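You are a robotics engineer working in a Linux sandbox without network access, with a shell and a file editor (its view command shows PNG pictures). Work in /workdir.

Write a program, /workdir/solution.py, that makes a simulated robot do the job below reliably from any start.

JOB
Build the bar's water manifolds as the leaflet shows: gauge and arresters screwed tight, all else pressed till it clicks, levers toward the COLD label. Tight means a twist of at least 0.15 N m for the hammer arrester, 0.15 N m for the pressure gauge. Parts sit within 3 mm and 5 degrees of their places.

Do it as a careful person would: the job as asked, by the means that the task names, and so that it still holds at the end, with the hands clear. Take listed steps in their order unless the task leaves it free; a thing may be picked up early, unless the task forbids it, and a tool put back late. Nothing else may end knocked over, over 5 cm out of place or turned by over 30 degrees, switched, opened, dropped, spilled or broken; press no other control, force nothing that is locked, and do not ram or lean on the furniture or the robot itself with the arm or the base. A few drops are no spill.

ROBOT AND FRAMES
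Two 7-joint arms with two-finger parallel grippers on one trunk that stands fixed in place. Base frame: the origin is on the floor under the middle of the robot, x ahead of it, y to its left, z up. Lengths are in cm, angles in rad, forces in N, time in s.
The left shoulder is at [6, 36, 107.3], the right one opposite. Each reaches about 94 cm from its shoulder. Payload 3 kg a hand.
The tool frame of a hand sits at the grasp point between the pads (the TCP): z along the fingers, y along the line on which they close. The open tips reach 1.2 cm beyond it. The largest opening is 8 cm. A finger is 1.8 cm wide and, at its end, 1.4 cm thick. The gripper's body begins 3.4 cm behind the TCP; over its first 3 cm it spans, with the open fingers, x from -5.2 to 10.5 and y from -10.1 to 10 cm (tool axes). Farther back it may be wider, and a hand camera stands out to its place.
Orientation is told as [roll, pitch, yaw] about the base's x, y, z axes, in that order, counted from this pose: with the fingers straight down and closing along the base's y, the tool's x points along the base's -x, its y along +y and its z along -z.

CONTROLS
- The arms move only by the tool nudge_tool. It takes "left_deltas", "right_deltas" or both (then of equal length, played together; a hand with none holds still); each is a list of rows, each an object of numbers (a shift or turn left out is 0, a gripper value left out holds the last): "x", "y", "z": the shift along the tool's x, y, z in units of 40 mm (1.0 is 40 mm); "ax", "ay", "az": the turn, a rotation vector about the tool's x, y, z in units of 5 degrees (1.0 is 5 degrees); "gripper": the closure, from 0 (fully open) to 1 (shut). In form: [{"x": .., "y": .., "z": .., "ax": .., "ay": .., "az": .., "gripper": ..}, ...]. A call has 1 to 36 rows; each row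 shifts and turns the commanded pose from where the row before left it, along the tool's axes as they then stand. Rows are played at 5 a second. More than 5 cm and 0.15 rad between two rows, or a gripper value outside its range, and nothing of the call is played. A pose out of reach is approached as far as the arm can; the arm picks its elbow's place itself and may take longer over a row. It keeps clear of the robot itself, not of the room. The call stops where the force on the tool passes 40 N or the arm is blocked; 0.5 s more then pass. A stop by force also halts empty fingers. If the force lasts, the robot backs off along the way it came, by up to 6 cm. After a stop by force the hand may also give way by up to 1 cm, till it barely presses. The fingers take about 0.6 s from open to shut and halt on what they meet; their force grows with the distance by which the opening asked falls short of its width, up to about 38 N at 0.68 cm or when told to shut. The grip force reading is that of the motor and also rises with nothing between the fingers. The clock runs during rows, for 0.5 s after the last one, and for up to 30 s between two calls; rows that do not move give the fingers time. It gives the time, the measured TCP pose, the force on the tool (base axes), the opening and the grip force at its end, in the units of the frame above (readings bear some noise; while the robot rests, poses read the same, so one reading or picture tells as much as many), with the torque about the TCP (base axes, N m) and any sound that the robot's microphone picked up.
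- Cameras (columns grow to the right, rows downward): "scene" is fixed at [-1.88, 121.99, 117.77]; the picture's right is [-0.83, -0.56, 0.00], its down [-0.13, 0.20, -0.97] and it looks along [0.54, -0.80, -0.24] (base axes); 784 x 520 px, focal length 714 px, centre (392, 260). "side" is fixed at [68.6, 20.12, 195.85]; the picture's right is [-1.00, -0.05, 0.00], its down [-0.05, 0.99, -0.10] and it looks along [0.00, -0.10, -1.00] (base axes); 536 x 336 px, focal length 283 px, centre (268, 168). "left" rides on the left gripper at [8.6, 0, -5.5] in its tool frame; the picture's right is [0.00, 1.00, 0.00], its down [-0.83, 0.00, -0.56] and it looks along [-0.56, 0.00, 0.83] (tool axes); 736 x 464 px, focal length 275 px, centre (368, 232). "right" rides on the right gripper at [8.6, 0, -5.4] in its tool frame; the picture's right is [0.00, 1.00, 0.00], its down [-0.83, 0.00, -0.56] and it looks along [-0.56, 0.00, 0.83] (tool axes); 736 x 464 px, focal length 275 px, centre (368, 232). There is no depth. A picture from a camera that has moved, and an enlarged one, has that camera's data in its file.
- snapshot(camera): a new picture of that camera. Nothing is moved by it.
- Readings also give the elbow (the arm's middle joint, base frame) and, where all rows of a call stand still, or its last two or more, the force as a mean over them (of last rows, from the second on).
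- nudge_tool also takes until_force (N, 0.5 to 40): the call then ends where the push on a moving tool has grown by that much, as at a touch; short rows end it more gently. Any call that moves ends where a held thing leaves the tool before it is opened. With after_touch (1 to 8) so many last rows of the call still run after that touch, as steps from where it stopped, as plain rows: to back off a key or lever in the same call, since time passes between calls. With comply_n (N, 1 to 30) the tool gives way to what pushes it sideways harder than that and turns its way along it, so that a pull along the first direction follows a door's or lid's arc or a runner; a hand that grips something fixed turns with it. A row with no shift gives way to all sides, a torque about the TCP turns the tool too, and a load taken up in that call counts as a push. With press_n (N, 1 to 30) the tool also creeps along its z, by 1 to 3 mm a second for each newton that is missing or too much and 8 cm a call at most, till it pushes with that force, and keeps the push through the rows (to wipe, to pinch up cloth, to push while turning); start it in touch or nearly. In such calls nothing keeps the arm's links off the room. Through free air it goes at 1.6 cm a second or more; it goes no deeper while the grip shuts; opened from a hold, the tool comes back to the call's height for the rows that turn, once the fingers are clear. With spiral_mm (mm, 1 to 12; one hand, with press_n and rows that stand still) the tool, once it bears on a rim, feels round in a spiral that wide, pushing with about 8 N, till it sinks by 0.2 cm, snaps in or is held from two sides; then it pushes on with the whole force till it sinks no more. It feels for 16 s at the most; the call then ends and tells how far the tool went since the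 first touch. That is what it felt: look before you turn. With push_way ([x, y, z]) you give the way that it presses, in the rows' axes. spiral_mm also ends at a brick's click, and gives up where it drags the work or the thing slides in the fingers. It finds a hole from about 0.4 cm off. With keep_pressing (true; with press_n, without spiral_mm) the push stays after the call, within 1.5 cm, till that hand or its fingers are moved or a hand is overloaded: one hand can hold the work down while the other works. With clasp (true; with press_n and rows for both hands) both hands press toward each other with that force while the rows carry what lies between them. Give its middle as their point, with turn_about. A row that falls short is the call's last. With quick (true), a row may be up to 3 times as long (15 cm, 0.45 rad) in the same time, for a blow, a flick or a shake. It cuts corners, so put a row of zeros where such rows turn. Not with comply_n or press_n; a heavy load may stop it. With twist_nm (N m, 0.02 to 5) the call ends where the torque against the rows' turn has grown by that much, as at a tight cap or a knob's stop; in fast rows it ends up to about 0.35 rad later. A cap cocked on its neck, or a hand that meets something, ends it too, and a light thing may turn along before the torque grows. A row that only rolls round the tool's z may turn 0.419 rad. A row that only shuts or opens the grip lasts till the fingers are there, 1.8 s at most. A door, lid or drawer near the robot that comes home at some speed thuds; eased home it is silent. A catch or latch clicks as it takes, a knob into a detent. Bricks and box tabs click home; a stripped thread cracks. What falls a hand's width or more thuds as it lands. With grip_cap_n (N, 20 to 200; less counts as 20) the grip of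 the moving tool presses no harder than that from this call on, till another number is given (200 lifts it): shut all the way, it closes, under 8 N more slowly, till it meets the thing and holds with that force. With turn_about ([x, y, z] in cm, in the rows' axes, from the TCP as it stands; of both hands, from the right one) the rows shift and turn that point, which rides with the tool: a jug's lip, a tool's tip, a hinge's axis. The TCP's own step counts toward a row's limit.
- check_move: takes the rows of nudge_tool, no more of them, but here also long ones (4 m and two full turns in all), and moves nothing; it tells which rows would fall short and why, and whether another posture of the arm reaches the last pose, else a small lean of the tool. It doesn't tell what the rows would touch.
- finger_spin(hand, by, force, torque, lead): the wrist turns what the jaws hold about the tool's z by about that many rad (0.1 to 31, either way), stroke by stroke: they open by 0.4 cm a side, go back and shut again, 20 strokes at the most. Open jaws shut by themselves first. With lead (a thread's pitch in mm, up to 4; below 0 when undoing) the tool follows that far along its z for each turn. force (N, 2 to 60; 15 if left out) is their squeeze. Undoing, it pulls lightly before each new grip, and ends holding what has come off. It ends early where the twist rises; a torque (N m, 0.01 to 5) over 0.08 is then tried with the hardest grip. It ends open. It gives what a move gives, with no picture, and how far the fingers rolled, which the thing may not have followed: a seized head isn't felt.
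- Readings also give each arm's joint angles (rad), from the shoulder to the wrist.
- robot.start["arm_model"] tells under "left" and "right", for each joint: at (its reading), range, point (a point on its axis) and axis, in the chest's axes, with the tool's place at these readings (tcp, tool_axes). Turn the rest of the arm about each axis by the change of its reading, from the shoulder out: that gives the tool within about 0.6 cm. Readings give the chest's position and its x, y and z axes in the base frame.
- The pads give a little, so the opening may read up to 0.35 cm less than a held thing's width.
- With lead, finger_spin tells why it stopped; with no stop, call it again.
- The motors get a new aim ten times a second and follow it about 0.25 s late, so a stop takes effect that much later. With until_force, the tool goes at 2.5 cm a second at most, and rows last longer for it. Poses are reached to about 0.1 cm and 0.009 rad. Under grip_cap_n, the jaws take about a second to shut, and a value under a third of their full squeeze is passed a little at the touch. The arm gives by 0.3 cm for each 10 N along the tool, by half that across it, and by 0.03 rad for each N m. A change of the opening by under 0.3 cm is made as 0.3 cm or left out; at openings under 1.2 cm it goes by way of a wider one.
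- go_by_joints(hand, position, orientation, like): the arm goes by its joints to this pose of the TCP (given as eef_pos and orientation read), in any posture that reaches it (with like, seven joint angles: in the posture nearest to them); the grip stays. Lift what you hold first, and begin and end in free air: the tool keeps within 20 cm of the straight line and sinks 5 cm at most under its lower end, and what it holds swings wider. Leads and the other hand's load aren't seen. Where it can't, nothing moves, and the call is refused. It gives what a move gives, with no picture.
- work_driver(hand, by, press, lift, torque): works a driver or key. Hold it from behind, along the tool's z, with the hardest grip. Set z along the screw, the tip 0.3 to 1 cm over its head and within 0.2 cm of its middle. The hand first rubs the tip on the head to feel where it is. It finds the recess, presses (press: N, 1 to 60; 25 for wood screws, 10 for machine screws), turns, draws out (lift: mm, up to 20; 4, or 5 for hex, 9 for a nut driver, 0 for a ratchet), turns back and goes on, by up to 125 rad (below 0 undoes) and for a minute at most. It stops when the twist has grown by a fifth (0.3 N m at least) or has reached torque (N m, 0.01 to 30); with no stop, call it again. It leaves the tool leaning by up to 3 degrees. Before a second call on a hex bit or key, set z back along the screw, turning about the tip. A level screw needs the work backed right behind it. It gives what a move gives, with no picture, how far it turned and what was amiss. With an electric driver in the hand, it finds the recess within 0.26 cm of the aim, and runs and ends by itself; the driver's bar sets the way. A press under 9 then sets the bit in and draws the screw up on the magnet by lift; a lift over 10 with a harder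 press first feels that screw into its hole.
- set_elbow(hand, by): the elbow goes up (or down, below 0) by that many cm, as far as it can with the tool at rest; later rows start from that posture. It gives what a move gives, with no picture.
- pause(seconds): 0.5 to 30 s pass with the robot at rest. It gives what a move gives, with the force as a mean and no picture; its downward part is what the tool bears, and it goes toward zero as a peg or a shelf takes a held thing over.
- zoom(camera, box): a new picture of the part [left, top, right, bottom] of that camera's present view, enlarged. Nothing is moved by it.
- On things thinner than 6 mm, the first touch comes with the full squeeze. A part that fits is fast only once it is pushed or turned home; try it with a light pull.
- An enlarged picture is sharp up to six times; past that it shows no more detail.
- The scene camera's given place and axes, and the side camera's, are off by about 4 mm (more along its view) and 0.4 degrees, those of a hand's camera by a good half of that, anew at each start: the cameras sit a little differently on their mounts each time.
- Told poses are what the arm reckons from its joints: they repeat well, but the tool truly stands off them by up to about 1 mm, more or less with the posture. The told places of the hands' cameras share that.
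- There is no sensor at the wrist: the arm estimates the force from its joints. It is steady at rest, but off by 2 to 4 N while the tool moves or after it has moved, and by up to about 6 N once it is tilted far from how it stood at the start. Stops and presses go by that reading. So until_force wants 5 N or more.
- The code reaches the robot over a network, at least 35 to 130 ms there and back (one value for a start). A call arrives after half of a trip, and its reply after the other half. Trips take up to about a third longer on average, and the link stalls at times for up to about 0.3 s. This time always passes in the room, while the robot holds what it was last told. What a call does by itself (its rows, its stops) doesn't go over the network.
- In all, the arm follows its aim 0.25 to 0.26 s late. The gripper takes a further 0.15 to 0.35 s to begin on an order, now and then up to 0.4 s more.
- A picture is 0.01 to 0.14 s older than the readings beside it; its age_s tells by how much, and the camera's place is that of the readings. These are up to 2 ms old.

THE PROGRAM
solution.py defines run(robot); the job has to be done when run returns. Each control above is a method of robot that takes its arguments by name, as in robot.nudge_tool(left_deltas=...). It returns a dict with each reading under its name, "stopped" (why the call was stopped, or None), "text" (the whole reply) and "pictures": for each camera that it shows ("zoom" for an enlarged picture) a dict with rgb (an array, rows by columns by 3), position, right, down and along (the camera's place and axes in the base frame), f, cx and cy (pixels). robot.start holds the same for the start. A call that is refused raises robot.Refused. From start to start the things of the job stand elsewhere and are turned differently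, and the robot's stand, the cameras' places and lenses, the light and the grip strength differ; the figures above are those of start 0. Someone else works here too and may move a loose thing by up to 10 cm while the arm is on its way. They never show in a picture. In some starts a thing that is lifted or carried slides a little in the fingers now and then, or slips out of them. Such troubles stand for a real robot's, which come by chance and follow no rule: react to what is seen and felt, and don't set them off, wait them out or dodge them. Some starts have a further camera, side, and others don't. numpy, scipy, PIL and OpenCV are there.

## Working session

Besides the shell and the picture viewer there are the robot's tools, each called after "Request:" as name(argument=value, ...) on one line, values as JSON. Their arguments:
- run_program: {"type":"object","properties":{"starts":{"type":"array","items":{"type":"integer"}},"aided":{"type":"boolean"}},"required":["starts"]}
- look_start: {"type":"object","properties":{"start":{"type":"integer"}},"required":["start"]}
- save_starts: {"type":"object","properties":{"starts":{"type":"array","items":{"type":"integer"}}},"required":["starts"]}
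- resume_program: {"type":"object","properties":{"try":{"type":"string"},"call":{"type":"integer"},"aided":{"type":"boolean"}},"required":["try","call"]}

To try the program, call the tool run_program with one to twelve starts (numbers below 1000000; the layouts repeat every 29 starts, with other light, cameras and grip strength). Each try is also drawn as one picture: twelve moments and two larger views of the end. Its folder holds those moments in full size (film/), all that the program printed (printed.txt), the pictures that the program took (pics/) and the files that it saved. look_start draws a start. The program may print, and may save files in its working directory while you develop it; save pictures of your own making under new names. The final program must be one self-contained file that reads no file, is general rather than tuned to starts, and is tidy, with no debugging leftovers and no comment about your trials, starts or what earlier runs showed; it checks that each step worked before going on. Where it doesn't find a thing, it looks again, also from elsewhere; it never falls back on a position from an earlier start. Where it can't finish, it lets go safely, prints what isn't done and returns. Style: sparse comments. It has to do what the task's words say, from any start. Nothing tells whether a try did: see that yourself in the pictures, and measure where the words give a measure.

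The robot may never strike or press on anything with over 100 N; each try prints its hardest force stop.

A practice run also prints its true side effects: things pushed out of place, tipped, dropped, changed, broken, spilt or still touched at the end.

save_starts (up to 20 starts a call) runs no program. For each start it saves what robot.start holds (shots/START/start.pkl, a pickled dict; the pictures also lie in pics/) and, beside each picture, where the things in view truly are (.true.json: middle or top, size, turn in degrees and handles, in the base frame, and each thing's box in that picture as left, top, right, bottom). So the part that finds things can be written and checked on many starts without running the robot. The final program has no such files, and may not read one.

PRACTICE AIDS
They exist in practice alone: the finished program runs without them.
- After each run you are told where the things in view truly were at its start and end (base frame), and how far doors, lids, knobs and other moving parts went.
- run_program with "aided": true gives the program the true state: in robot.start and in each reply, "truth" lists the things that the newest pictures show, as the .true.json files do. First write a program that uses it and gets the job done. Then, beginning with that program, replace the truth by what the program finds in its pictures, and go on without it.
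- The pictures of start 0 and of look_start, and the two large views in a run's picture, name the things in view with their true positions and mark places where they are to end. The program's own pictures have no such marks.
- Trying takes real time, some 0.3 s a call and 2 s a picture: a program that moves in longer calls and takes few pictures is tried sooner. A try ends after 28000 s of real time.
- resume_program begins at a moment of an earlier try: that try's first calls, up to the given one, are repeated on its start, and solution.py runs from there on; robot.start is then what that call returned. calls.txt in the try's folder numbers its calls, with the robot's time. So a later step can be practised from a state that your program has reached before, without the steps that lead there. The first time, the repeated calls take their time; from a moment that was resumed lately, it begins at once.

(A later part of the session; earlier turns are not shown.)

```bash
cd /workdir; cat src/e_find.py src/f_robot.py
```

```text
def scan(solids, T, pitch, ways):
    """The points and paints that parallel rays meet on the solids from each of these ways."""
    points, paints = [], []
    for way in unit(np.array(ways, float)):
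        frame = rot(unit(np.cross(Z, way + (1e-6, 0, 0))) * np.arccos(way[2]))
        corners = apply(T, np.vstack([s.v for s in solids])) @ frame
        lo, hi = corners.min(0), corners.max(0)
        ticks = [np.linspace(a + 0.02, b - 0.02, int((b - a) / pitch) + 2) for a, b in zip(lo[:2], hi[:2])]
        eye = frame @ ((lo + hi) / 2 + 3000 * Z)
        rays = unit(np.stack(np.meshgrid(*ticks, hi[2]), -1).reshape(-1, 3) @ frame.T - eye)
        depth, paint = cast([(solids, T)], eye, rays)
        points.append(eye + rays[depth < np.inf] * depth[depth < np.inf, None])
        paints.append(paint[depth < np.inf])
    return np.vstack(points), np.concatenate(paints)


def choose(points, paints, most, first=COPPER):
    order = np.random.default_rng(0).permutation(len(points))
    chosen = np.concatenate([order[paints[order] == p][:most] for p in range(first, HIDDEN)])
    return points[chosen], paints[chosen]


@lru_cache
def surface(kind):
    points, paints = scan(SOLIDS[kind], np.eye(4), 0.25, [X, -X, Y, -Y, Z, -Z])
    return points, choose(points, paints, 90)[0]


class Thing:
    def __init__(self, kind, T=np.eye(4)):
        self.kind, self.family, self.solids, self.T = kind, kind.split()[-1], SOLIDS[kind], T
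        self.cloud, self.probes = surface(kind)

    def at(self, T):
        other = copy(self)
        other.T = T
        return other

    def add(self, part, seat):
        self.solids = self.solids + [Solid(s.rings, s.paint, seat) for s in part.solids]
        self.cloud = np.vstack([self.cloud, apply(seat, part.cloud)])
        self.probes = np.vstack([self.probes, apply(seat, part.probes[::3])])

    def middle(self):
        return apply(self.T, self.cloud.mean(0))


def scene_of(things):
    return [(t.solids, t.T) for t in things]


def on_bench(T, x):
    return nudged(T, np.array([x[0], x[1], 0, 0, 0, x[2]]))


class Evidence:
    """For level grids above the bench: how much the pictures agree that each cell bears a paint."""

    def __init__(self, views, lo, hi, cell):
        self.lo, self.cell, self.views, self.levels = np.array(lo), cell, views, {}
        self.shape = np.ceil((hi - self.lo) / cell).astype(int)
        self.open = [np.ones(v.size[::-1], np.uint8) for v in views]
        for view, mask in zip(views, self.open):
            for solids, T in view.hiders:
                for s in solids:
                    cv2.fillConvexPoly(mask, cv2.convexHull(view.project(apply(T, s.v))[0].astype(np.int32)), 0)

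    def layer(self, paint, z):
        if (paint, z) not in self.levels:
            cells = np.moveaxis(np.indices(self.shape), 0, 2) * self.cell + self.lo
            cells, total, count = np.dstack([cells, np.full(self.shape, z)]).astype(np.float32), 0.012, 0.1
            for view, mask in zip(self.views, self.open):
                uv, depth = view.project(cells)
                weight = sample(mask, uv) * view.inside(uv) * np.clip(depth, 0, 1) * (30 / np.maximum(depth, 30)) ** 2
                total, count = total + weight * sample(view.like[paint], uv) / 255, count + weight
            self.levels[paint, z] = (total / count).astype(np.float32)
        return self.levels[paint, z]

    def poses(self, thing, rest):
        """The likeliest (score, pose) of a thing that rests this way."""
        if thing.kind == "leaflet":
            points, paints = scan(thing.solids, rest, self.cell, [Z])
            low = points[:, 2] < BENCH + 3
            points, paints = choose(points[low], paints[low], 200, WOOD)
        else:
            ways = [Z] + [2 * Z + d for d in (X, -X, Y, -Y)]
            points, paints = choose(*scan(thing.solids, rest, self.cell, ways), 32)
        middle = np.r_[(points.min(0) + points.max(0))[:2] / 2, 0]
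        points = points - middle
        radius = np.linalg.norm(points[:, :2], axis=1).max()
        pad, (rows, columns) = int(radius / self.cell) + 2, self.shape
        keys = list(zip(paints, np.round((points[:, 2] - 0.2) / self.cell) * self.cell))
        layers = {key: np.pad(self.layer(*key), pad) for key in set(keys)}
        yaws = np.linspace(0, 2 * np.pi, int(np.clip(4 * radius / self.cell, 4, 150)), endpoint=False)
        yaws = yaws[np.cos(yaws) > 0.6] if thing.kind == "leaflet" else yaws
        best, best_yaw = np.zeros(self.shape, np.float32), np.zeros(self.shape)
        for yaw in yaws:
            sums = {paint: np.zeros_like(best) for paint in set(paints)}
            for key, (i, j, _) in zip(keys, np.round(points @ rot(Z * yaw).T / self.cell).astype(int) + pad):
                sums[key[0]] += layers[key][i:i + rows, j:j + columns]
            score = np.prod([total / np.sum(paints == paint) + 0.05 for paint, total in sums.items()], 0)
            best_yaw[score > best] = yaw
            best = np.maximum(best, score)
        best = best ** (1 / len(sums))
        peaks = np.argwhere((best == ndimage.maximum_filter(best, 7)) & (best > 0.22))
        peaks = sorted(map(tuple, peaks), key=lambda p: -best[p])[:16]
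        return [(best[p], flat(*self.lo + np.array(p) * self.cell, 0, best_yaw[p]) @ pose(-middle) @ rest) for p in peaks]


def agreement(thing, views, others):
    """How well the pictures show the thing's paints where it should be seen, and how much of it is in view."""
    points = apply(thing.T, thing.probes)
    total, count = np.zeros(8), np.zeros(8)
    for view in views:
        uv = view.project(points)[0]
        uv = uv[view.inside(uv)]
        if len(uv):
            rays, eye = view.rays(uv), view.T[:3, 3]
            depth, paint = cast(scene_of([thing]), eye, rays)
            shown = (depth < cast(scene_of(others) + view.hiders, eye, rays)[0]) & (paint != HIDDEN) & (paint != WOOD)
            u, v = np.round(uv[shown]).astype(int).T
            weight = np.minimum(1, 30 / depth[shown]) ** 2
            total += np.bincount(paint[shown], weight * view.like[paint[shown], v, u] / 255, 8)
            count += np.bincount(paint[shown], weight, 8)
    weight = np.minimum(count, 30)
    return weight @ (total / (count + 1e-9)) / (weight.sum() + 1e-9), count.sum() / len(points)


def overlaps(thing, others):
    for other in others:
        points = apply(inv(other.T) @ thing.T, thing.probes)
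        if np.mean(np.any([(points @ s.n.T < s.d + 0.2).all(1) for s in other.solids], 0)) > 0.15:
            return True
    return False


def settle(thing, views, others, reach=0.8, sigma=(1, 1, 0.2), move=on_bench):
    """The thing shifted to where the pictures show it, and a score that is over 1 where it clearly stands."""
    T, quality, _ = fit(thing.solids, thing.T, views, sigma, reach, scene_of(others), move)
    likely, seen = agreement(thing.at(T), views, others)
    return thing.at(T), (likely + quality / 2) * (seen > 0.12)


def search(thing, evidence, others, rests, count=1):
    """Up to count things like this one that the pictures show clear of the others, each with its score."""
    guesses = sorted((g for rest in rests for g in evidence.poses(thing, rest)), key=lambda g: -g[0])
    guesses = (thing.at(T) for _, T in guesses if not overlaps(thing.at(T), others))
    found = [settle(guess, evidence.views, others) for guess in islice(guesses, count + 3)
             if agreement(guess, evidence.views, others)[0] > 0.25]
    kept = []
    for guess, score in sorted(found, key=lambda f: -f[1]):
        if not overlaps(guess, [t for t, _ in kept]):
            kept.append((guess, score))
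    return kept[:count]


def calibrate(views, things):
    """Fits both cameras' true seats (views: a list for each) along with the places of the things that they show."""
    every = [(k, v) for k, own in enumerate(views) for v in own]
    start, x = [t.T for t in things], np.zeros(12 + 3 * len(things))
    sigma = np.r_[np.tile([0.2, 0.2, 0.3, 0.005, 0.005, 0.005], 2), np.tile([1, 1, 0.1], len(things))]

    def unpack(x):
        return [nudged(np.eye(4), m) for m in x[:12].reshape(2, 6)], [on_bench(T, d) for T, d in zip(start, x[12:].reshape(-1, 3))]

    def residual(x):
        mounts, poses = unpack(x)
        cameras = {v: v.told @ mounts[k] for k, v in every}
        return np.concatenate([misfit(f, poses[i], v, cameras[v]) for i, v, f in found])

    for reach in 0.7, 0.35, 0.2:
        found = [(i, v, match(t.solids, t.T, v, reach, scene_of(things[:i] + things[i + 1:])))
                 for i, t in enumerate(things) for _, v in every]
        found = [f for f in found if len(f[2][0]) > 15]
        x = solve(residual, weights([f for _, _, f in found]), x, sigma, reach * 0.5, 3)
        mounts, poses = unpack(x)
        for k, v in every:
            v.T = v.told @ mounts[k]
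        for thing, T in zip(things, poses):
            thing.T = T
    return mounts
class Trouble(Exception):
    pass


def tool(p, yaw=0.0, pitch=0.0, roll=0.0):
    return pose(p, rot(Z * yaw) @ rot(Y * pitch) @ rot(X * roll) @ DOWN)


def steps(way, length, angle):
    """The way's poses after the first, with more put in between so that no step is too long."""
    out = []
    for A, B in zip(way, way[1:]):
        d, a = gap(A, B)
        n = int(max(1, np.ceil(d / length), np.ceil(a / angle)))
        out += [between(A, B, (i + 1) / n) for i in range(n)]
    return out


class Hand:
    def __init__(self, robot, name):
        self.robot, self.name, self.side = robot, name, 1 if name == "left" else -1
        self.shoulder = np.add(robot.start["arm_model"][name]["point"][0], robot.start["chest position"])
        self.mount, self.heard, self.load, self.held, self.girth = np.eye(4), "", None, np.eye(4), 0
        self.read(robot.start)
        self.aim, self.camera = self.pose, inv(self.pose) @ View(robot.start["pictures"][name]).told
        self.parking = tool((36, 66 * self.side, 108))

    def read(self, reply):
        def get(key):
            return np.array(reply[f"{self.name}_{key}"], float)

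        self.pose = pose(get("eef_pos"), Rotation.from_euler("xyz", get("orientation")).as_matrix() @ DOWN)
        self.force, self.torque, self.joints = get("force"), get("torque"), get("joint angles")
        self.width, self.stopped, self.text = float(get("width")), reply["stopped"], reply["text"]
        self.heard += str(reply.get("heard", ""))

    def call(self, control, **arguments):
        self.read(getattr(self.robot, control)(hand=self.name, **arguments))
        self.aim = self.pose

    def play(self, rows, **options):
        self.read(self.robot.nudge_tool(**{self.name + "_deltas": rows}, **options))

    def follow(self, way, length=4.5, angle=0.14, width=None, **options):
        """Moves the tool through the poses; tells whether it got through without a stop."""
        poses = [self.aim] + steps([self.aim, *way], length, angle)
        rows = []
        for A, B in zip(poses, poses[1:]):
            D = inv(A) @ B
            values = np.r_[D[:3, 3] / 4, rotvec(D[:3, :3]) / (5 * DEG)]
            rows.append(dict(zip(("x", "y", "z", "ax", "ay", "az"), values.tolist())))
        if width is not None:
            rows[0]["gripper"] = 1 - width / 8
        for i in range(0, len(rows), 36):
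            self.play(rows[i:i + 36], **options)
            self.aim = poses[min(i + 36, len(rows))]
            d, a = gap(self.aim, self.pose)
            self.aim = between(self.aim, self.pose, 1 if self.stopped or d > 0.4 or a > 0.03 else 0.5)
            if self.stopped:
                return False
        return True

    def hold_still(self, rows, **options):
        self.play([{"x": 0.0}] * rows, **options)
        self.aim = self.pose

    def grip(self, width):
        self.play([{"gripper": 1 - width / 8}])
        self.aim = self.pose

    def rise(self, height, length=1.5):
        return self.follow([shifted(self.aim, Z * height)], length)

    def view(self):
        view = View(self.robot.snapshot(camera=self.name)["pictures"][self.name], self.mount)
        self.aim = self.pose = view.told @ inv(self.camera)
        view.hiders = [(finger_solids(self.width), self.pose)]
        return view
```

```bash
cd /workdir; cat src/g_plan.py
```

```text
Grip = namedtuple("Grip", "tool width cost fits skew", defaults=(False, 0))
Move = namedtuple("Move", "hand part grasp held grip goal cost")
LEANS = (0, 12, 24, 36, 42, 48, 54, 60, 66, 72, 90, 105, 120, 132)
SPINS = np.arange(24) * 15 * DEG
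DOWNWARD = pose(R=DOWN)
EXTRA_MOVE = 1.0


def hull_points(solids, pitch):
    points = np.vstack([scan(solids, np.eye(4), pitch, [X, -X, Y, -Y, Z])[0]] + [s.v for s in solids])
    return points[np.unique(np.round(points / pitch * 1.5), axis=0, return_index=True)[1]]


FINGER = hull_points([box((-0.9, 0, -0.7), (0.9, 1.45, 1.2), HIDDEN), box((-1.1, 0.4, -3.4), (1.1, 2.6, -2.4), HIDDEN),
                      box((-1, 0.3, -2.4), (1, 2.0, -1.3), HIDDEN)], 0.7)
BODY = hull_points([block([(3, 10.2, -11), (2.6, 10.2, -6), (1.9, 10.2, -3.4)], HIDDEN),
                    box((-5.25, -1.6, -8.1), (-3.1, 1.6, -4.4), HIDDEN), box((-2, -11, -16), (2, 11, -11), HIDDEN),
                    lathe([(4.6, -17), (4.6, -11)], HIDDEN, sides=12), box((3, -0.8, -10), (8, 0.8, -7), HIDDEN),
                    block([(0.95, 1.3, -1.35), (0.95, 1.3, 1.35)], HIDDEN, pose((9.35, 0, -6.63)) @ turn(Y * 56 * DEG))],
                   1.3)


def finger_points(openings):
    one = FINGER + np.reshape(openings, (-1, 1, 1)) / 2 * Y
    return np.concatenate([one, one * (1, -1, 1)], 1)


def opening(grip):
    return min(8, grip.width / np.cos(grip.skew) + 1.8 * abs(np.tan(grip.skew)) + 1.5)


def grasps(at, spins, leans, height, lying):
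    """Tool poses on a round handle along z; lying is how high its axis is when it lies on the bench."""
    for spin, lean, side in product(spins, [a * DEG for a in leans], (1, -1)):
        if lean or side > 0:
            c, s = np.cos(lean), np.sin(lean)
            ahead = max(1.2 * c + 0.9 * s, 1.0)
            off = max(0, 1.2 * s + 0.9 * abs(c) + 0.22 - lying) * (lean > 20 * DEG)
            yield at @ turn(Z * spin) @ pose((side * off, 0, height(ahead))) @ turn(Y * side * lean) @ DOWNWARD, lean


def pinch(rest, handle, yaw, roll, pitch, width, skew=0):
    """The tool as low over a handle of a lying part as the bench allows."""
    R = rot(Z * yaw) @ rot(X * roll) @ rot(Y * pitch) @ DOWN
    up, handle = rot(Z * yaw) @ rot(X * roll) @ Z, apply(rest, handle)
    low = apply(pose(handle, R), finger_points([opening(Grip(None, width, 0, skew=skew))])[0])[:, 2].min()
    return inv(rest) @ pose(handle + up * (0.2 - low) / up[2], R)


def valve_grips():
    for end in np.eye(4), turn(Y * np.pi):
        for spin in -14 * DEG, 14 * DEG:
            for G, _ in grasps(end, (spin, spin + np.pi), LEANS[2:], lambda ahead: 1.85 + ahead, 1.25):
                if G[1, 2] > 0:
                    yield Grip(G, 2.45, 0.3)
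        for spin, back in product(np.arange(-2, 3) * 15 * DEG, (0, 1)):
            for G, lean in grasps(end, [spin + np.pi * (back - 0.5)], LEANS[:4], lambda _: 2.35, 9):
                yield Grip(G, 2.45, spin ** 2 + lean, not lean and not back and end[2, 2] > 0)
    for rest, side, pitch in product(RESTS["valve"][1:], (1, -1), range(-50, 51, 10)):
        yield Grip(pinch(rest, (0, 0, 0), side * np.pi / 2, 0, pitch * DEG, 6.1), 6.1, 0.6)


def manifold_grips(kind, middle, clamps):
    for x in OUTLETS:
        cost, close = ((x - middle) / 4) ** 2, abs(x - middle) < 3.5
        for G, lean in grasps(pose(X * x), (np.pi / 2, -np.pi / 2), LEANS, lambda ahead: 4.15 + ahead, 1.8):
            for farther in 0, 0.4, 0.8:
                points = apply(shifted(G, Z * farther), np.vstack([finger_points([1.8, 3.1]).reshape(-1, 3), BODY]))
                if not any((points @ s.n.T < s.d + 0.08).all(1).any() for s in SOLIDS[kind]):
                    yield Grip(shifted(G, Z * farther), 1.57, cost + farther, close and lean < 0.5)
                    break
        for G, lean in grasps(pose(X * x), [s for s in SPINS[::2] if abs(np.cos(s)) > 0.1], LEANS[:3], lambda _: 5.4, 9):
            yield Grip(G, 1.57, cost + 0.4, close and lean < 0.5)
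    for x, width in [(x, 3.85) for x in clamps] + [(x, 2.84) for x in (-2.75, 2.75) if x not in clamps]:
        at = pose((x, 0, 2.15 if width < 3 else 1.92)) @ ALONG_X @ turn(Z * np.pi / 2)
        for G, _ in grasps(at, (0, np.pi), range(54, 127, 12), lambda _: 0, 1.8):
            yield Grip(G, width, ((x - middle) / 5) ** 2 + 0.3)


def round_grips(width, lying, top, lower, most):
    for G, lean in grasps(np.eye(4), [0], LEANS, lambda _: top, lying):
        yield Grip(G, width, 0, lean <= most)
    for height, diameter in lower:
        for G, _ in grasps(np.eye(4), [0], LEANS[5:], lambda _: height, lying):
            yield Grip(G, diameter, 0.3)


@lru_cache
def far_grips(family):
    """Less sure grips that reach farther: with the hand rolled, or skew, so that the closing fingers swing the part."""
    heights, width, rests = {"arrester": ((0.8, 2, 3.3, 4.6, 6, 7.2), 2.52, RESTS["arrester"][1:]),
                             "valve": ((-2.9, 2.9), 2.45, RESTS["valve"][1:])}.get(family, ((), 0, ()))
    found = []
    for rest, z, pitch in product(rests, heights, np.arange(-60, 61, 10) * DEG):
        for roll, skew in [(0, 0), (8, 0), (15, 0)] + [(0, 20), (8, 20), (0, 35), (0, 50)] * (family != "valve"):
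            overhang = (1.8 + width * np.sin(skew * DEG)) / np.cos(skew * DEG) / 2 - 0.3
            for r, s in set(product((roll * DEG, -roll * DEG), (skew * DEG, -skew * DEG))):
                if not skew or overhang < z < 8.2 - overhang:
                    found += [Grip(pinch(rest, Z * z, yaw, r, pitch, width, s), width, 1 + roll / 6 + skew / 12, skew=s)
                              for yaw in (0, np.pi)]
    return found


GRIPS = {"cold manifold": list(manifold_grips("cold manifold", 0, (-8.8, 8.8))),
         "hot manifold": list(manifold_grips("hot manifold", 3.3, (-2.75, 8.8))),
         "valve": list(valve_grips()), "stub": list(round_grips(1.82, 0.82, 7.6, [(4.2, 1.56), (1.6, 1.56)], 0.25)),
         "arrester": list(round_grips(2.52, 1.28, 6.6, [(4.6, 2.52), (2.8, 2.52)], 0)),
         "gauge": list(round_grips(4.5, 2.3, 2.9, [], 0))}
GRIPS["board"] = [g._replace(tool=SEATS[row + " manifold"][0] @ g.tool) for row in ROWS
                  for g in GRIPS["cold manifold"] if g.fits]


class Ground:
    """The heights of what stands on the bench, each widened by a choice of margins (cm)."""
    LO, SHAPE, CELL = np.array([10.0, -90.0]), (460, 740), 0.25

    def __init__(self, things):
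        top, self.maps = np.full(self.SHAPE, BENCH, np.float32), {}
        for thing in things:
            points = apply(thing.T, thing.cloud)
            np.maximum.at(top.reshape(-1), self.index(points), points[:, 2].astype(np.float32))
        for k in range(1, 35):
            top = cv2.dilate(top, cv2.getStructuringElement(cv2.MORPH_RECT if k % 2 else cv2.MORPH_CROSS, (3, 3)))
            if k * self.CELL in (0.25, 0.75, 1.5, 2.5, 3.5, 6.5, 8.5):
                self.maps[k * self.CELL] = top

    @classmethod
    def index(cls, points):
        cells = ((points[..., :2] - cls.LO) / cls.CELL).astype(np.int32)
        return np.clip(cells[..., 0], 0, cls.SHAPE[0] - 1) * cls.SHAPE[1] + np.clip(cells[..., 1], 0, cls.SHAPE[1] - 1)

    def room(self, points, margin):
        return (points[..., 2] - self.maps[margin].reshape(-1)[self.index(points)]).min(-1)

    def arm_room(self, balls):
        return np.minimum(self.room(balls, 3.5) - 6, self.room(balls, 6.5) - 3)


def rate(hand, tools, openings, ground, bare):
    """The cost of each tool pose: inf where it is out of reach or meets something (the fingers: something on bare)."""
    cost = np.full(len(tools), np.inf)
    i = np.flatnonzero(np.linalg.norm(tools[:, :3, 3] - 20.7 * tools[:, :3, 2] - hand.shoulder, axis=1) < 81)
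    tips = apply_each(tools[i], finger_points(np.broadcast_to(openings, len(tools))[i]))
    fits = bare.room(tips, 0.25) > 0.1
    i, tight = i[fits], bare.room(tips[fits], 0.75) < 0
    body = apply_each(tools[i], BODY)
    fits = ground.room(body, 0.75) > 0.45
    i, tight = i[fits], 0.6 * tight[fits] + 0.4 * np.clip(1.5 - ground.room(body[fits], 1.5), 0, 2)
    for part in np.array_split(np.arange(len(i)), len(i) // 300 + 1):
        strain, _, balls = postures(tools[i[part]], hand.shoulder, hand.side)
        crowded = 0.3 * np.clip(6 - ground.room(balls, 8.5), 0, 3)
        cost[i[part]] = np.where(ground.arm_room(balls) > 0.5, strain + tight[part] + crowded, np.inf)
    return cost + 0.8 * (1 - tools[:, 2, 2] ** 2) + 6 * np.maximum(0, 0.62 + tools[:, 2, 2])


def variants(part):
    """The poses that a part may be taken to have; a lying round part is turned as in its rest first."""
    T, axis = part.T, part.T[:3, 2]
    if part.family not in ROUND:
        return [T]
    if abs(axis[2]) > 0.8:
        return [T @ turn(Z * spin) for spin in SPINS]
    level = pose(T[:3, 3], np.c_[np.cross(unit(np.cross(Z, axis)), axis), unit(np.cross(Z, axis)), axis])
    return [level, level @ turn(Z * np.pi)]


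def grips(part):
    return GRIPS.get(part.kind) or GRIPS[part.family]


def sensible(tools):
    return (tools[..., 2, 2] < -0.3) & (np.abs(tools[..., 2, 1]) < 0.3)


def holds(part, hands, things):
    """The ways to take hold of the part, as moves without a goal, cheapest first."""
    bare, ground, found = Ground(things), Ground(things + [part]), []
    for poses, some in (variants(part), grips(part)), (variants(part)[:1], far_grips(part.family)):
        options = [Move(None, part, nudged(T @ g.tool, np.r_[0, 0, 0, Z * g.skew]), inv(g.tool), g, None, g.cost)
                   for T, g in product(poses, some) if sensible(T @ g.tool)]
        for hand in hands if options else ():
            costs = rate(hand, np.array([m.grasp for m in options]), [opening(m.grip) for m in options], ground, bare)
            found += [m._replace(hand=hand, cost=m.cost + c) for m, c in zip(options, costs) if c < np.inf]
        if any(m.cost < 2.5 for m in found) or abs(part.T[2, 2]) > 0.8:
            break
    return sorted(found, key=lambda m: m.cost)


def moves(options, goals, costs, ground):
    """The best move to each of the goals that has one, cheapest first."""
    goals, costs = np.reshape(goals, (-1, 4, 4)), np.ravel(costs)
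    best, tried, worked = [None] * len(goals), set(), []
    for option in options:
        tools, key = goals @ inv(option.held), (option.hand, id(option.grip))
        i = np.flatnonzero(sensible(tools) & (costs < np.inf))
        if len(i) and key not in tried and worked.count(option.hand) < 6:
            tried.add(key)
            total = rate(option.hand, tools[i], option.grip.width + 1.5, ground, ground) + option.cost + costs[i]
            total += 0.15 * np.arccos(np.clip(tools[i, :3, 0] @ option.grasp[:3, 0], -1, 1))
            worked += [option.hand] * int(total.min() < np.inf)
            for k, cost in zip(i, total):
                if cost < (best[k].cost if best[k] else np.inf):
                    best[k] = option._replace(goal=goals[k], cost=cost)
    return sorted(filter(None, best), key=lambda m: m.cost)


def spots(part, rests, ground, area, merit, count=16):
    """Poses (place by turn) in which the part can rest on free bench inside area, and their costs."""
    free = area & (ground.maps[0.25] < BENCH + 0.1)
    space = (ndimage.distance_transform_edt(free) * Ground.CELL).reshape(-1)
    cells = np.argwhere(free[::8, ::8]) * 8 * Ground.CELL + Ground.LO
    cells = np.c_[cells, np.full(len(cells), BENCH)]
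    turned = [turn(Z * yaw) @ rest for rest in rests for yaw in SPINS]
    turned = [shifted(T, -part.at(T).middle() * (1, 1, 0)) for T in turned]
    room = np.array([space[Ground.index(cells[:, None] + apply(T, part.probes[::4]))].min(1) for T in turned]).T
    cost = np.where(room > 1.2, 0.05 * np.maximum(0, 6 - room) ** 2, np.inf) + merit(cells)[:, None]
    rank, chosen = cost.min(1), []
    while len(chosen) < count and rank.min() < np.inf:
        chosen.append(rank.argmin())
        rank[np.linalg.norm(cells - cells[chosen[-1]], axis=1) < 6] = np.inf
    return np.reshape([[shifted(T, cells[i]) for T in turned] for i in chosen], (-1, len(turned), 4, 4)), cost[chosen]


def distances(hand, points):
    return np.linalg.norm(points[..., :2] - hand.shoulder[:2], axis=-1)


class Route:
    """The ways from the bench to some seats, for one part among things that stay where they are."""

    def __init__(self, part, seats, hands, things, area):
        self.part, self.hands, self.things, self.ground, self.area = part, hands, things, Ground(things), area
        self.seats = np.array([T @ turn(Z * a) for T in seats for a in (SPINS if part.family in ROUND else [0])])
        last = [(rate(hand, self.seats @ g.tool, opening(g), self.ground, self.ground).min() + g.cost, hand, g)
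                for hand, g in product(hands, grips(part)) if g.fits]
        self.last = sorted((f for f in last if f[0] < np.inf), key=lambda f: f[0])

    def places(self, options, rests, count):
        def merit(cells):
            reach = [np.min([np.maximum(0, np.abs(distances(h, cells) - 60) - 10) for h in hands], 0)
                     for hands in ({m.hand for m in options} or self.hands, {f[1] for f in self.last[:6]} or self.hands)]
            come, go = (np.linalg.norm(cells - p, axis=1) for p in (self.part.middle(), self.seats[:, :3, 3].mean(0)))
            return 0.1 * sum(reach) + 0.01 * (come + go) + 0.1 * np.maximum(0, 24 - go)

        return spots(self.part, rests, self.ground, self.area, merit, count if options else 0)

    def onward(self, goals, ways):
        """For each goal, the cost of going on from there by the best of these (cost, hand, grip)."""
        best = np.full(goals.shape[:-2], np.inf)
        for cost, hand, grip in ways:
            tools = goals @ grip.tool
            i = sensible(tools)
            best[i] = np.minimum(best[i], cost + rate(hand, tools[i], opening(grip), self.ground, self.ground))
        return best

    def direct(self, options):
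        fitting = {(hand, id(grip)) for _, hand, grip in self.last}
        options = [m for m in options if (m.hand, id(m.grip)) in fitting]
        return moves(options, self.seats, np.zeros(len(self.seats)), self.ground)[:1]

    def upright(self, options, count=16):
        """The best move that stands the part where it can be taken to a seat."""
        goals, costs = self.places(options, RESTS[self.part.family][:1], count)
        onward = self.onward(goals, [f for hand in self.hands for f in [f for f in self.last if f[1] is hand][:5]])
        if self.part.family in ROUND:
            onward = onward.min(1, keepdims=True)
        return moves(options, goals, costs + onward + EXTRA_MOVE, self.ground)[:1]

    def lying(self, options):
        """The best move that lays the part where it can be stood up."""
        rests = RESTS[self.part.family][1:]
        goals, costs = self.places(options, rests, 10)
        raising = [g for g in grips(self.part) if g.cost < 0.7 and -0.7 < g.tool[2, 2] < -0.45]
        if self.part.family in ROUND:
            raising += [g._replace(tool=turn(Z * np.pi) @ g.tool) for g in raising]
        onward = self.onward(goals, [(g.cost, hand, g) for hand, g in product(self.hands, raising)])
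        for move in moves(options, goals, costs + onward, self.ground)[:4]:
            for then in self.upright(holds(self.part.at(move.goal), self.hands, self.things), 8):
                return [move._replace(cost=move.cost + then.cost)]
        return []

    def best(self, options):
        """The first move of the cheapest way to a seat."""
        found = []
        for way, enough in (self.direct, 4), (self.upright, 7), (self.lying, 0):
            found = sorted(found + way(options), key=lambda m: m.cost)
            if found and found[0].cost < enough:
                break
        return found[:1]

    def aside(self, options):
        """The best move that leaves the part on free bench."""
        return (self.upright(options) or self.lying(options)
                or moves(options, *self.places(options, RESTS[self.part.family], 12), self.ground)[:1])


def footprint(things):
    """The convex hull of where the things stand, as a mask like Ground's: the bench is sure to be there."""
    points = np.vstack([apply(t.T, t.cloud[::5]) for t in things])
    cells = ((points[points[:, 2] < BENCH + 5, :2] - Ground.LO) / Ground.CELL).astype(np.int32)
    return cv2.fillConvexPoly(np.zeros(Ground.SHAPE, np.uint8), cv2.convexHull(cells[:, ::-1].copy()), 1) > 0


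def clearances(things):
    return (ndimage.distance_transform_edt(Ground(things).maps[0.25] < BENCH + 0.1) * Ground.CELL).reshape(-1)


def berth(board, rack, hands, fixed, loose, area):
    """How the board has to be shifted for the rack's hand to reach all outlets, and for any hand all nipples."""
    shifts = np.array([(x, y, 0.0) for x in range(-26, 9, 2) for y in range(-24, 25, 2)])
    outlets, nipples = (apply(board.T, [T[:3, 3] for kind in kinds for T in SEATS[kind]]) + shifts[:, None]
                        for kinds in (("cold stub", "hot stub"), ("arrester", "gauge")))
    hand = min(hands, key=lambda h: distances(h, rack.T[:3, 3]))
    reach = np.maximum(distances(hand, outlets).max(1), np.min([distances(h, nipples) for h in hands], 0).max(1))
    length = np.linalg.norm(shifts, axis=1)
    if reach[length.argmin()] < 77.5:
        return np.zeros(3)
    plate = apply(board.T, [(x, y, 0) for x in np.linspace(-18, 18, 19) for y in np.linspace(-8.5, 8.5, 7)])
    sweep = Ground.index(plate + shifts[:, None, None] * np.linspace(0, 1, 9)[:, None, None])
    space = clearances(fixed)[sweep].min(2)
    cost = 0.5 * np.maximum(0, reach - 75) + 0.04 * length + 0.3 * np.maximum(0, 5 - space[:, -1])
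    cost += sum(0.4 * (clearances([t])[sweep].min((1, 2)) < 2.5) for t in loose)
    core = apply(board.T, list(product((-13, 13), (-4, 4), [0]))) + shifts[:, None]
    safe = area.reshape(-1)[Ground.index(core)].all(1) & (space.min(1) > np.minimum(2.5, space[:, 0] - 0.3))
    return shifts[np.where(safe | (length == 0), cost, np.inf).argmin()]


def spread(T):
    """A tool pose as place, lean (a level rotation vector) and yaw."""
    axis = np.cross(-Z, T[:3, 2])
    lean = axis * np.arccos(np.clip(-T[2, 2], -1, 1)) / (np.linalg.norm(axis) + 1e-9)
    return np.r_[T[:3, 3], lean, heading(-rot(-lean) @ T[:3, 0])]


def path(hand, goal, ground, points):
    """Poses that take the tool (and these points of it) up, across above everything, and down to the goal."""
    ends = np.array([spread(hand.aim), spread(goal)])
    for end, roll in zip(ends, (hand.joints[6], postures(goal[None], hand.shoulder, hand.side)[1][0, 6])):
        natural = hand.side * roll + heading(end[:3] - hand.shoulder)
        end[6] = natural + wrap(end[6] - natural)
    change = ends[1] - ends[0]
    count = int(max(np.linalg.norm(change[:3]) / 4, np.linalg.norm(change[3:]) / 0.125)) + 2
    line = np.array([pose(v[:3], rot(v[3:6]) @ rot(Z * v[6]) @ DOWN) for v in np.linspace(*ends, count)])
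    lowest = BENCH + (10 if np.linalg.norm(change[:2]) > 5 else 3)
    for _ in range(12):
        cost, _, balls = postures(line, hand.shoulder, hand.side)
        body = apply_each(line, points)
        room = np.minimum(ground.room(body, 2.5) - 2, body[..., 2].min(1) - lowest)
        room = np.minimum(room, np.where(cost < np.inf, ground.arm_room(balls) - 1.5, 0))
        if room.min() > -0.05 and cost.max() < np.inf:
            break
        line[:, 2, 3] = np.maximum(line[:, 2, 3], (line[:, 2, 3] - room)[room < 0].max(initial=0))
        out = (line[:, :3, 3] - hand.shoulder) * (1, 1, 0)
        out = unit(out) * np.sign(np.linalg.norm(out, axis=1) - 58)[:, None]
        line[:, :3, 3] -= out * ndimage.maximum_filter1d((cost == np.inf) * (room.min() > -0.05), 3)[:, None]
    rises, sinks = (abs(a[2, 3] - b[2, 3]) > 0.5 for a, b in ((hand.aim, line[0]), (goal, line[-1])))
    return [line[0]] * 2 * int(rises) + list(line[1:]) + [line[-1], goal] * int(sinks) + [goal]
```

```bash
cd /workdir; cat src/h_rig.py
```

```text
SURVEY = (62, 40, 0, 15), (55, 14, 0, 20), (80, 16, -180, 30), (82, 46, -180, 30)
BENCH_BOX = (38, -68), (108, 76)
STOCK = ("gauge", 1), ("arrester", 2), ("cold valve", 3), ("hot valve", 3)
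# These look the same the other way round, but fit only one way.
FLIPS = {"cold valve": turn(Y * np.pi), "hot valve": turn(Y * np.pi), "cold manifold": turn(Z * np.pi)}
SURE = 0.7


def rests_of(thing, heights=(0,)):
    rests = RESTS[thing.family][:2 if thing.family == "valve" else 3]
    return [pose(Z * (BENCH + height)) @ rest for height in heights for rest in rests]


def near(A, B, distance, angle):
    return np.all(np.less(gap(A, B), (distance, angle * DEG)))


class Rig:
    """The two hands and what they have seen of the bench."""

    def __init__(self, robot):
        self.hands = [Hand(robot, name) for name in ("left", "right")]
        self.things, self.lost = [], set()

    def others(self, thing):
        return [t for t in self.things if t is not thing]

    def outline(self, hand, width):
        load = [apply(hand.held, hand.load.probes)] if hand.load else []
        return np.vstack([BODY, finger_points([width])[0], *load])

    def check_load(self, hand):
        part = hand.load
        if part and hand.width < hand.girth - 0.7:
            self.unload(hand)
            part.T = shifted(part.T, Z * (BENCH - apply(part.T, part.cloud)[:, 2].min()))
            self.lost.add(part)
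            raise Trouble(f"the {part.kind} slipped out of the {hand.name} hand")

    def unload(self, hand):
        hand.load.T = hand.pose @ hand.held
        self.things.append(hand.load)
        hand.load = None

    def travel(self, hand, goal):
        for other in self.hands:
            if other is not hand and not near(other.pose, other.parking, 5, 180):
                self.move(other, other.parking)
        self.move(hand, goal)

    def move(self, hand, goal):
        """Takes the hand to the goal, open unless it bears a load."""
        ground, points = Ground(self.things), self.outline(hand, hand.width if hand.load else 8)
        for _ in range(3):
            way = [goal, goal] if near(hand.aim, goal, 2.5, 12) else path(hand, goal, ground, points)
            hand.follow(way, width=None if hand.load else 8)
            self.check_load(hand)
            if near(hand.pose, goal, 0.7, 3):
                return
            if "force" in (hand.stopped or ""):
                raise Trouble(f"the {hand.name} hand met something on its way")
        raise Trouble(f"the {hand.name} hand did not get there")

    def viewpoints(self, hand, point, distance, count):
        """Up to count tool poses, well apart, from which the hand's camera looks at the point."""
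        ground, tools, extra = Ground(self.things), [], []
        for yaw, pitch, farther in product(SPINS[::2], (0, 15, 30), (0, 6, 12)):
            T = tool((0, 0, 0), yaw, pitch * DEG)
            tools.append(shifted(T, point - apply(T @ hand.camera, Z * (distance + farther))))
            extra.append(farther / 8)
        tools, chosen = np.array(tools), []
        cost = rate(hand, tools, 8, ground, ground) + extra
        cost[ground.room(apply_each(tools, self.outline(hand, 8)), 3.5) < 3] = np.inf
        while len(chosen) < count and cost.min() < 3:
            chosen.append(tools[cost.argmin()])
            cost[tools[:, :2, 0] @ unit(chosen[-1][:2, 0]) > 0.25] = np.inf
        return sorted(chosen, key=lambda T: wrap(hand.side * spread(T)[6] + 1))

    def overlook(self, hand, goals):
        views = []
        for goal in goals:
            try:
                self.travel(hand, goal)
            except Trouble as trouble:
                print(trouble)
            views.append(hand.view())
        return views

    def far_views(self, hand, aside=0):
        return self.overlook(hand, [tool((x - aside / 2, (y + aside) * hand.side, 104 + abs(aside) / 3),
                                         yaw * hand.side * DEG, pitch * DEG) for x, y, yaw, pitch in SURVEY])

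    def find(self, kind, count, views, least):
        """Adds that many things of the kind from the views (a list for each hand), looking again if need be."""
        thing = Thing(kind)
        for aside in 8, -8, None:
            found = search(thing, self.evidence, self.things, rests_of(thing), count)
            if len(found) == count and found[-1][1] > least:
                self.things += [t for t, _ in found]
                return
            if aside:
                for hand, own in zip(self.hands, views):
                    own += self.far_views(hand, aside)
                self.evidence = Evidence(views[0] + views[1], *BENCH_BOX, 0.4)
        raise Trouble(f"did not find the {kind}")

    def survey(self):
        far = [self.far_views(hand) for hand in self.hands]
        self.evidence = Evidence(far[0] + far[1], *BENCH_BOX, 0.4)
        for kind in "leaflet", "board", "cold manifold", "hot manifold", "full rack":
            self.find(kind, 1, far, 0.45)
        self.leaflet, self.board = self.things[:2]
        close = {hand: self.overlook(hand, self.viewpoints(hand, self.board.middle(), 24, 3)) for hand in self.hands[::-1]}
        mounts = calibrate([own + close[hand] for hand, own in zip(self.hands, far)], self.things[1:])
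        for hand, mount in zip(self.hands, mounts):
            hand.mount = mount
        self.rack = Thing("rack", self.things.pop().T)
        self.things += [self.rack] + [Thing("cold stub" if paint == BLUE else "hot stub", self.rack.T @ at)
                                      for paint, at in HOLES]
        self.evidence = Evidence(far[0] + far[1], *BENCH_BOX, 0.4)
        for kind, count in STOCK:
            self.find(kind, count, far, SURE)
        self.area = footprint(self.things)

    def locate(self, thing, views, radius):
        """Brings the thing's pose up to date from the views, or counts it as lost."""
        others = [t for t in self.others(thing) if t not in self.lost]
        found = [settle(thing, views, others)]
        if found[0][1] < SURE:
            middle = thing.middle()[:2]
            span = radius + np.ptp(thing.cloud, axis=0).max() / 2
            found += search(thing, Evidence(views, middle - span, middle + span, 0.4), others, rests_of(thing))
        best, score = max(found, key=lambda f: f[1])
        if score < SURE:
            self.lost.add(thing)
        else:
            self.lost.discard(thing)
            thing.T = min(best.T, best.T @ FLIPS.get(thing.kind, np.eye(4)), key=lambda T: gap(T, thing.T)[1])

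    def measure(self, hand, view):
        """Finds how the load sits between the fingers."""
        def in_hand(T, x):
            return hand.pose @ nudged(np.eye(4), x) @ inv(hand.pose) @ T

        found = []
        for tilt in 0, -0.3, 0.3, -0.6, 0.6:
            guess = hand.load.at(hand.pose @ turn(Y * tilt) @ hand.held)
            found.append(settle(guess, [view], self.things, 1.2, (0.5, 0.06, 0.5, 0.04, 0.15, 0.1), in_hand))
            if found[-1][1] > 1:
                break
        best, score = max(found, key=lambda f: f[1])
        if score < SURE:
            raise Trouble(f"the {hand.load.kind} does not sit in the fingers as it should")
        hand.held = inv(hand.pose) @ best.T
        view.hiders.append((best.solids, best.T))

    def observe(self, hand, focus=None):
        """Takes a picture and checks the load, the thing in focus and whatever else it shows."""
        view = hand.view()
        if hand.load:
            self.measure(hand, view)
        for thing in sorted(self.things, key=lambda t: t is focus):
            if thing not in (self.leaflet, self.rack):
                likely, seen = agreement(thing, [view], self.others(thing))
                if thing is focus or (seen > 0.4 and likely < 0.3):
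                    self.locate(thing, [view], 12)
        if focus in self.lost:
            raise Trouble(f"the {focus.kind} is not where it was")

    def seek(self):
        """Looks for what is lost: around its last place, then all over the bench."""
        for thing in list(self.lost):
            views, middle = [], np.r_[thing.middle()[:2], BENCH]
            hands = sorted(self.hands, key=lambda h: distances(h, middle))
            for hand, radius in zip(hands * 2, (15, 25, 45, 90)):
                if thing in self.lost:
                    views += (self.overlook(hand, self.viewpoints(hand, middle, 28, 2)) if radius < 30
                              else self.far_views(hand))
                    self.locate(thing, views, radius)
            if thing in self.lost:
                raise Trouble(f"the {thing.kind} is nowhere to be seen")
```

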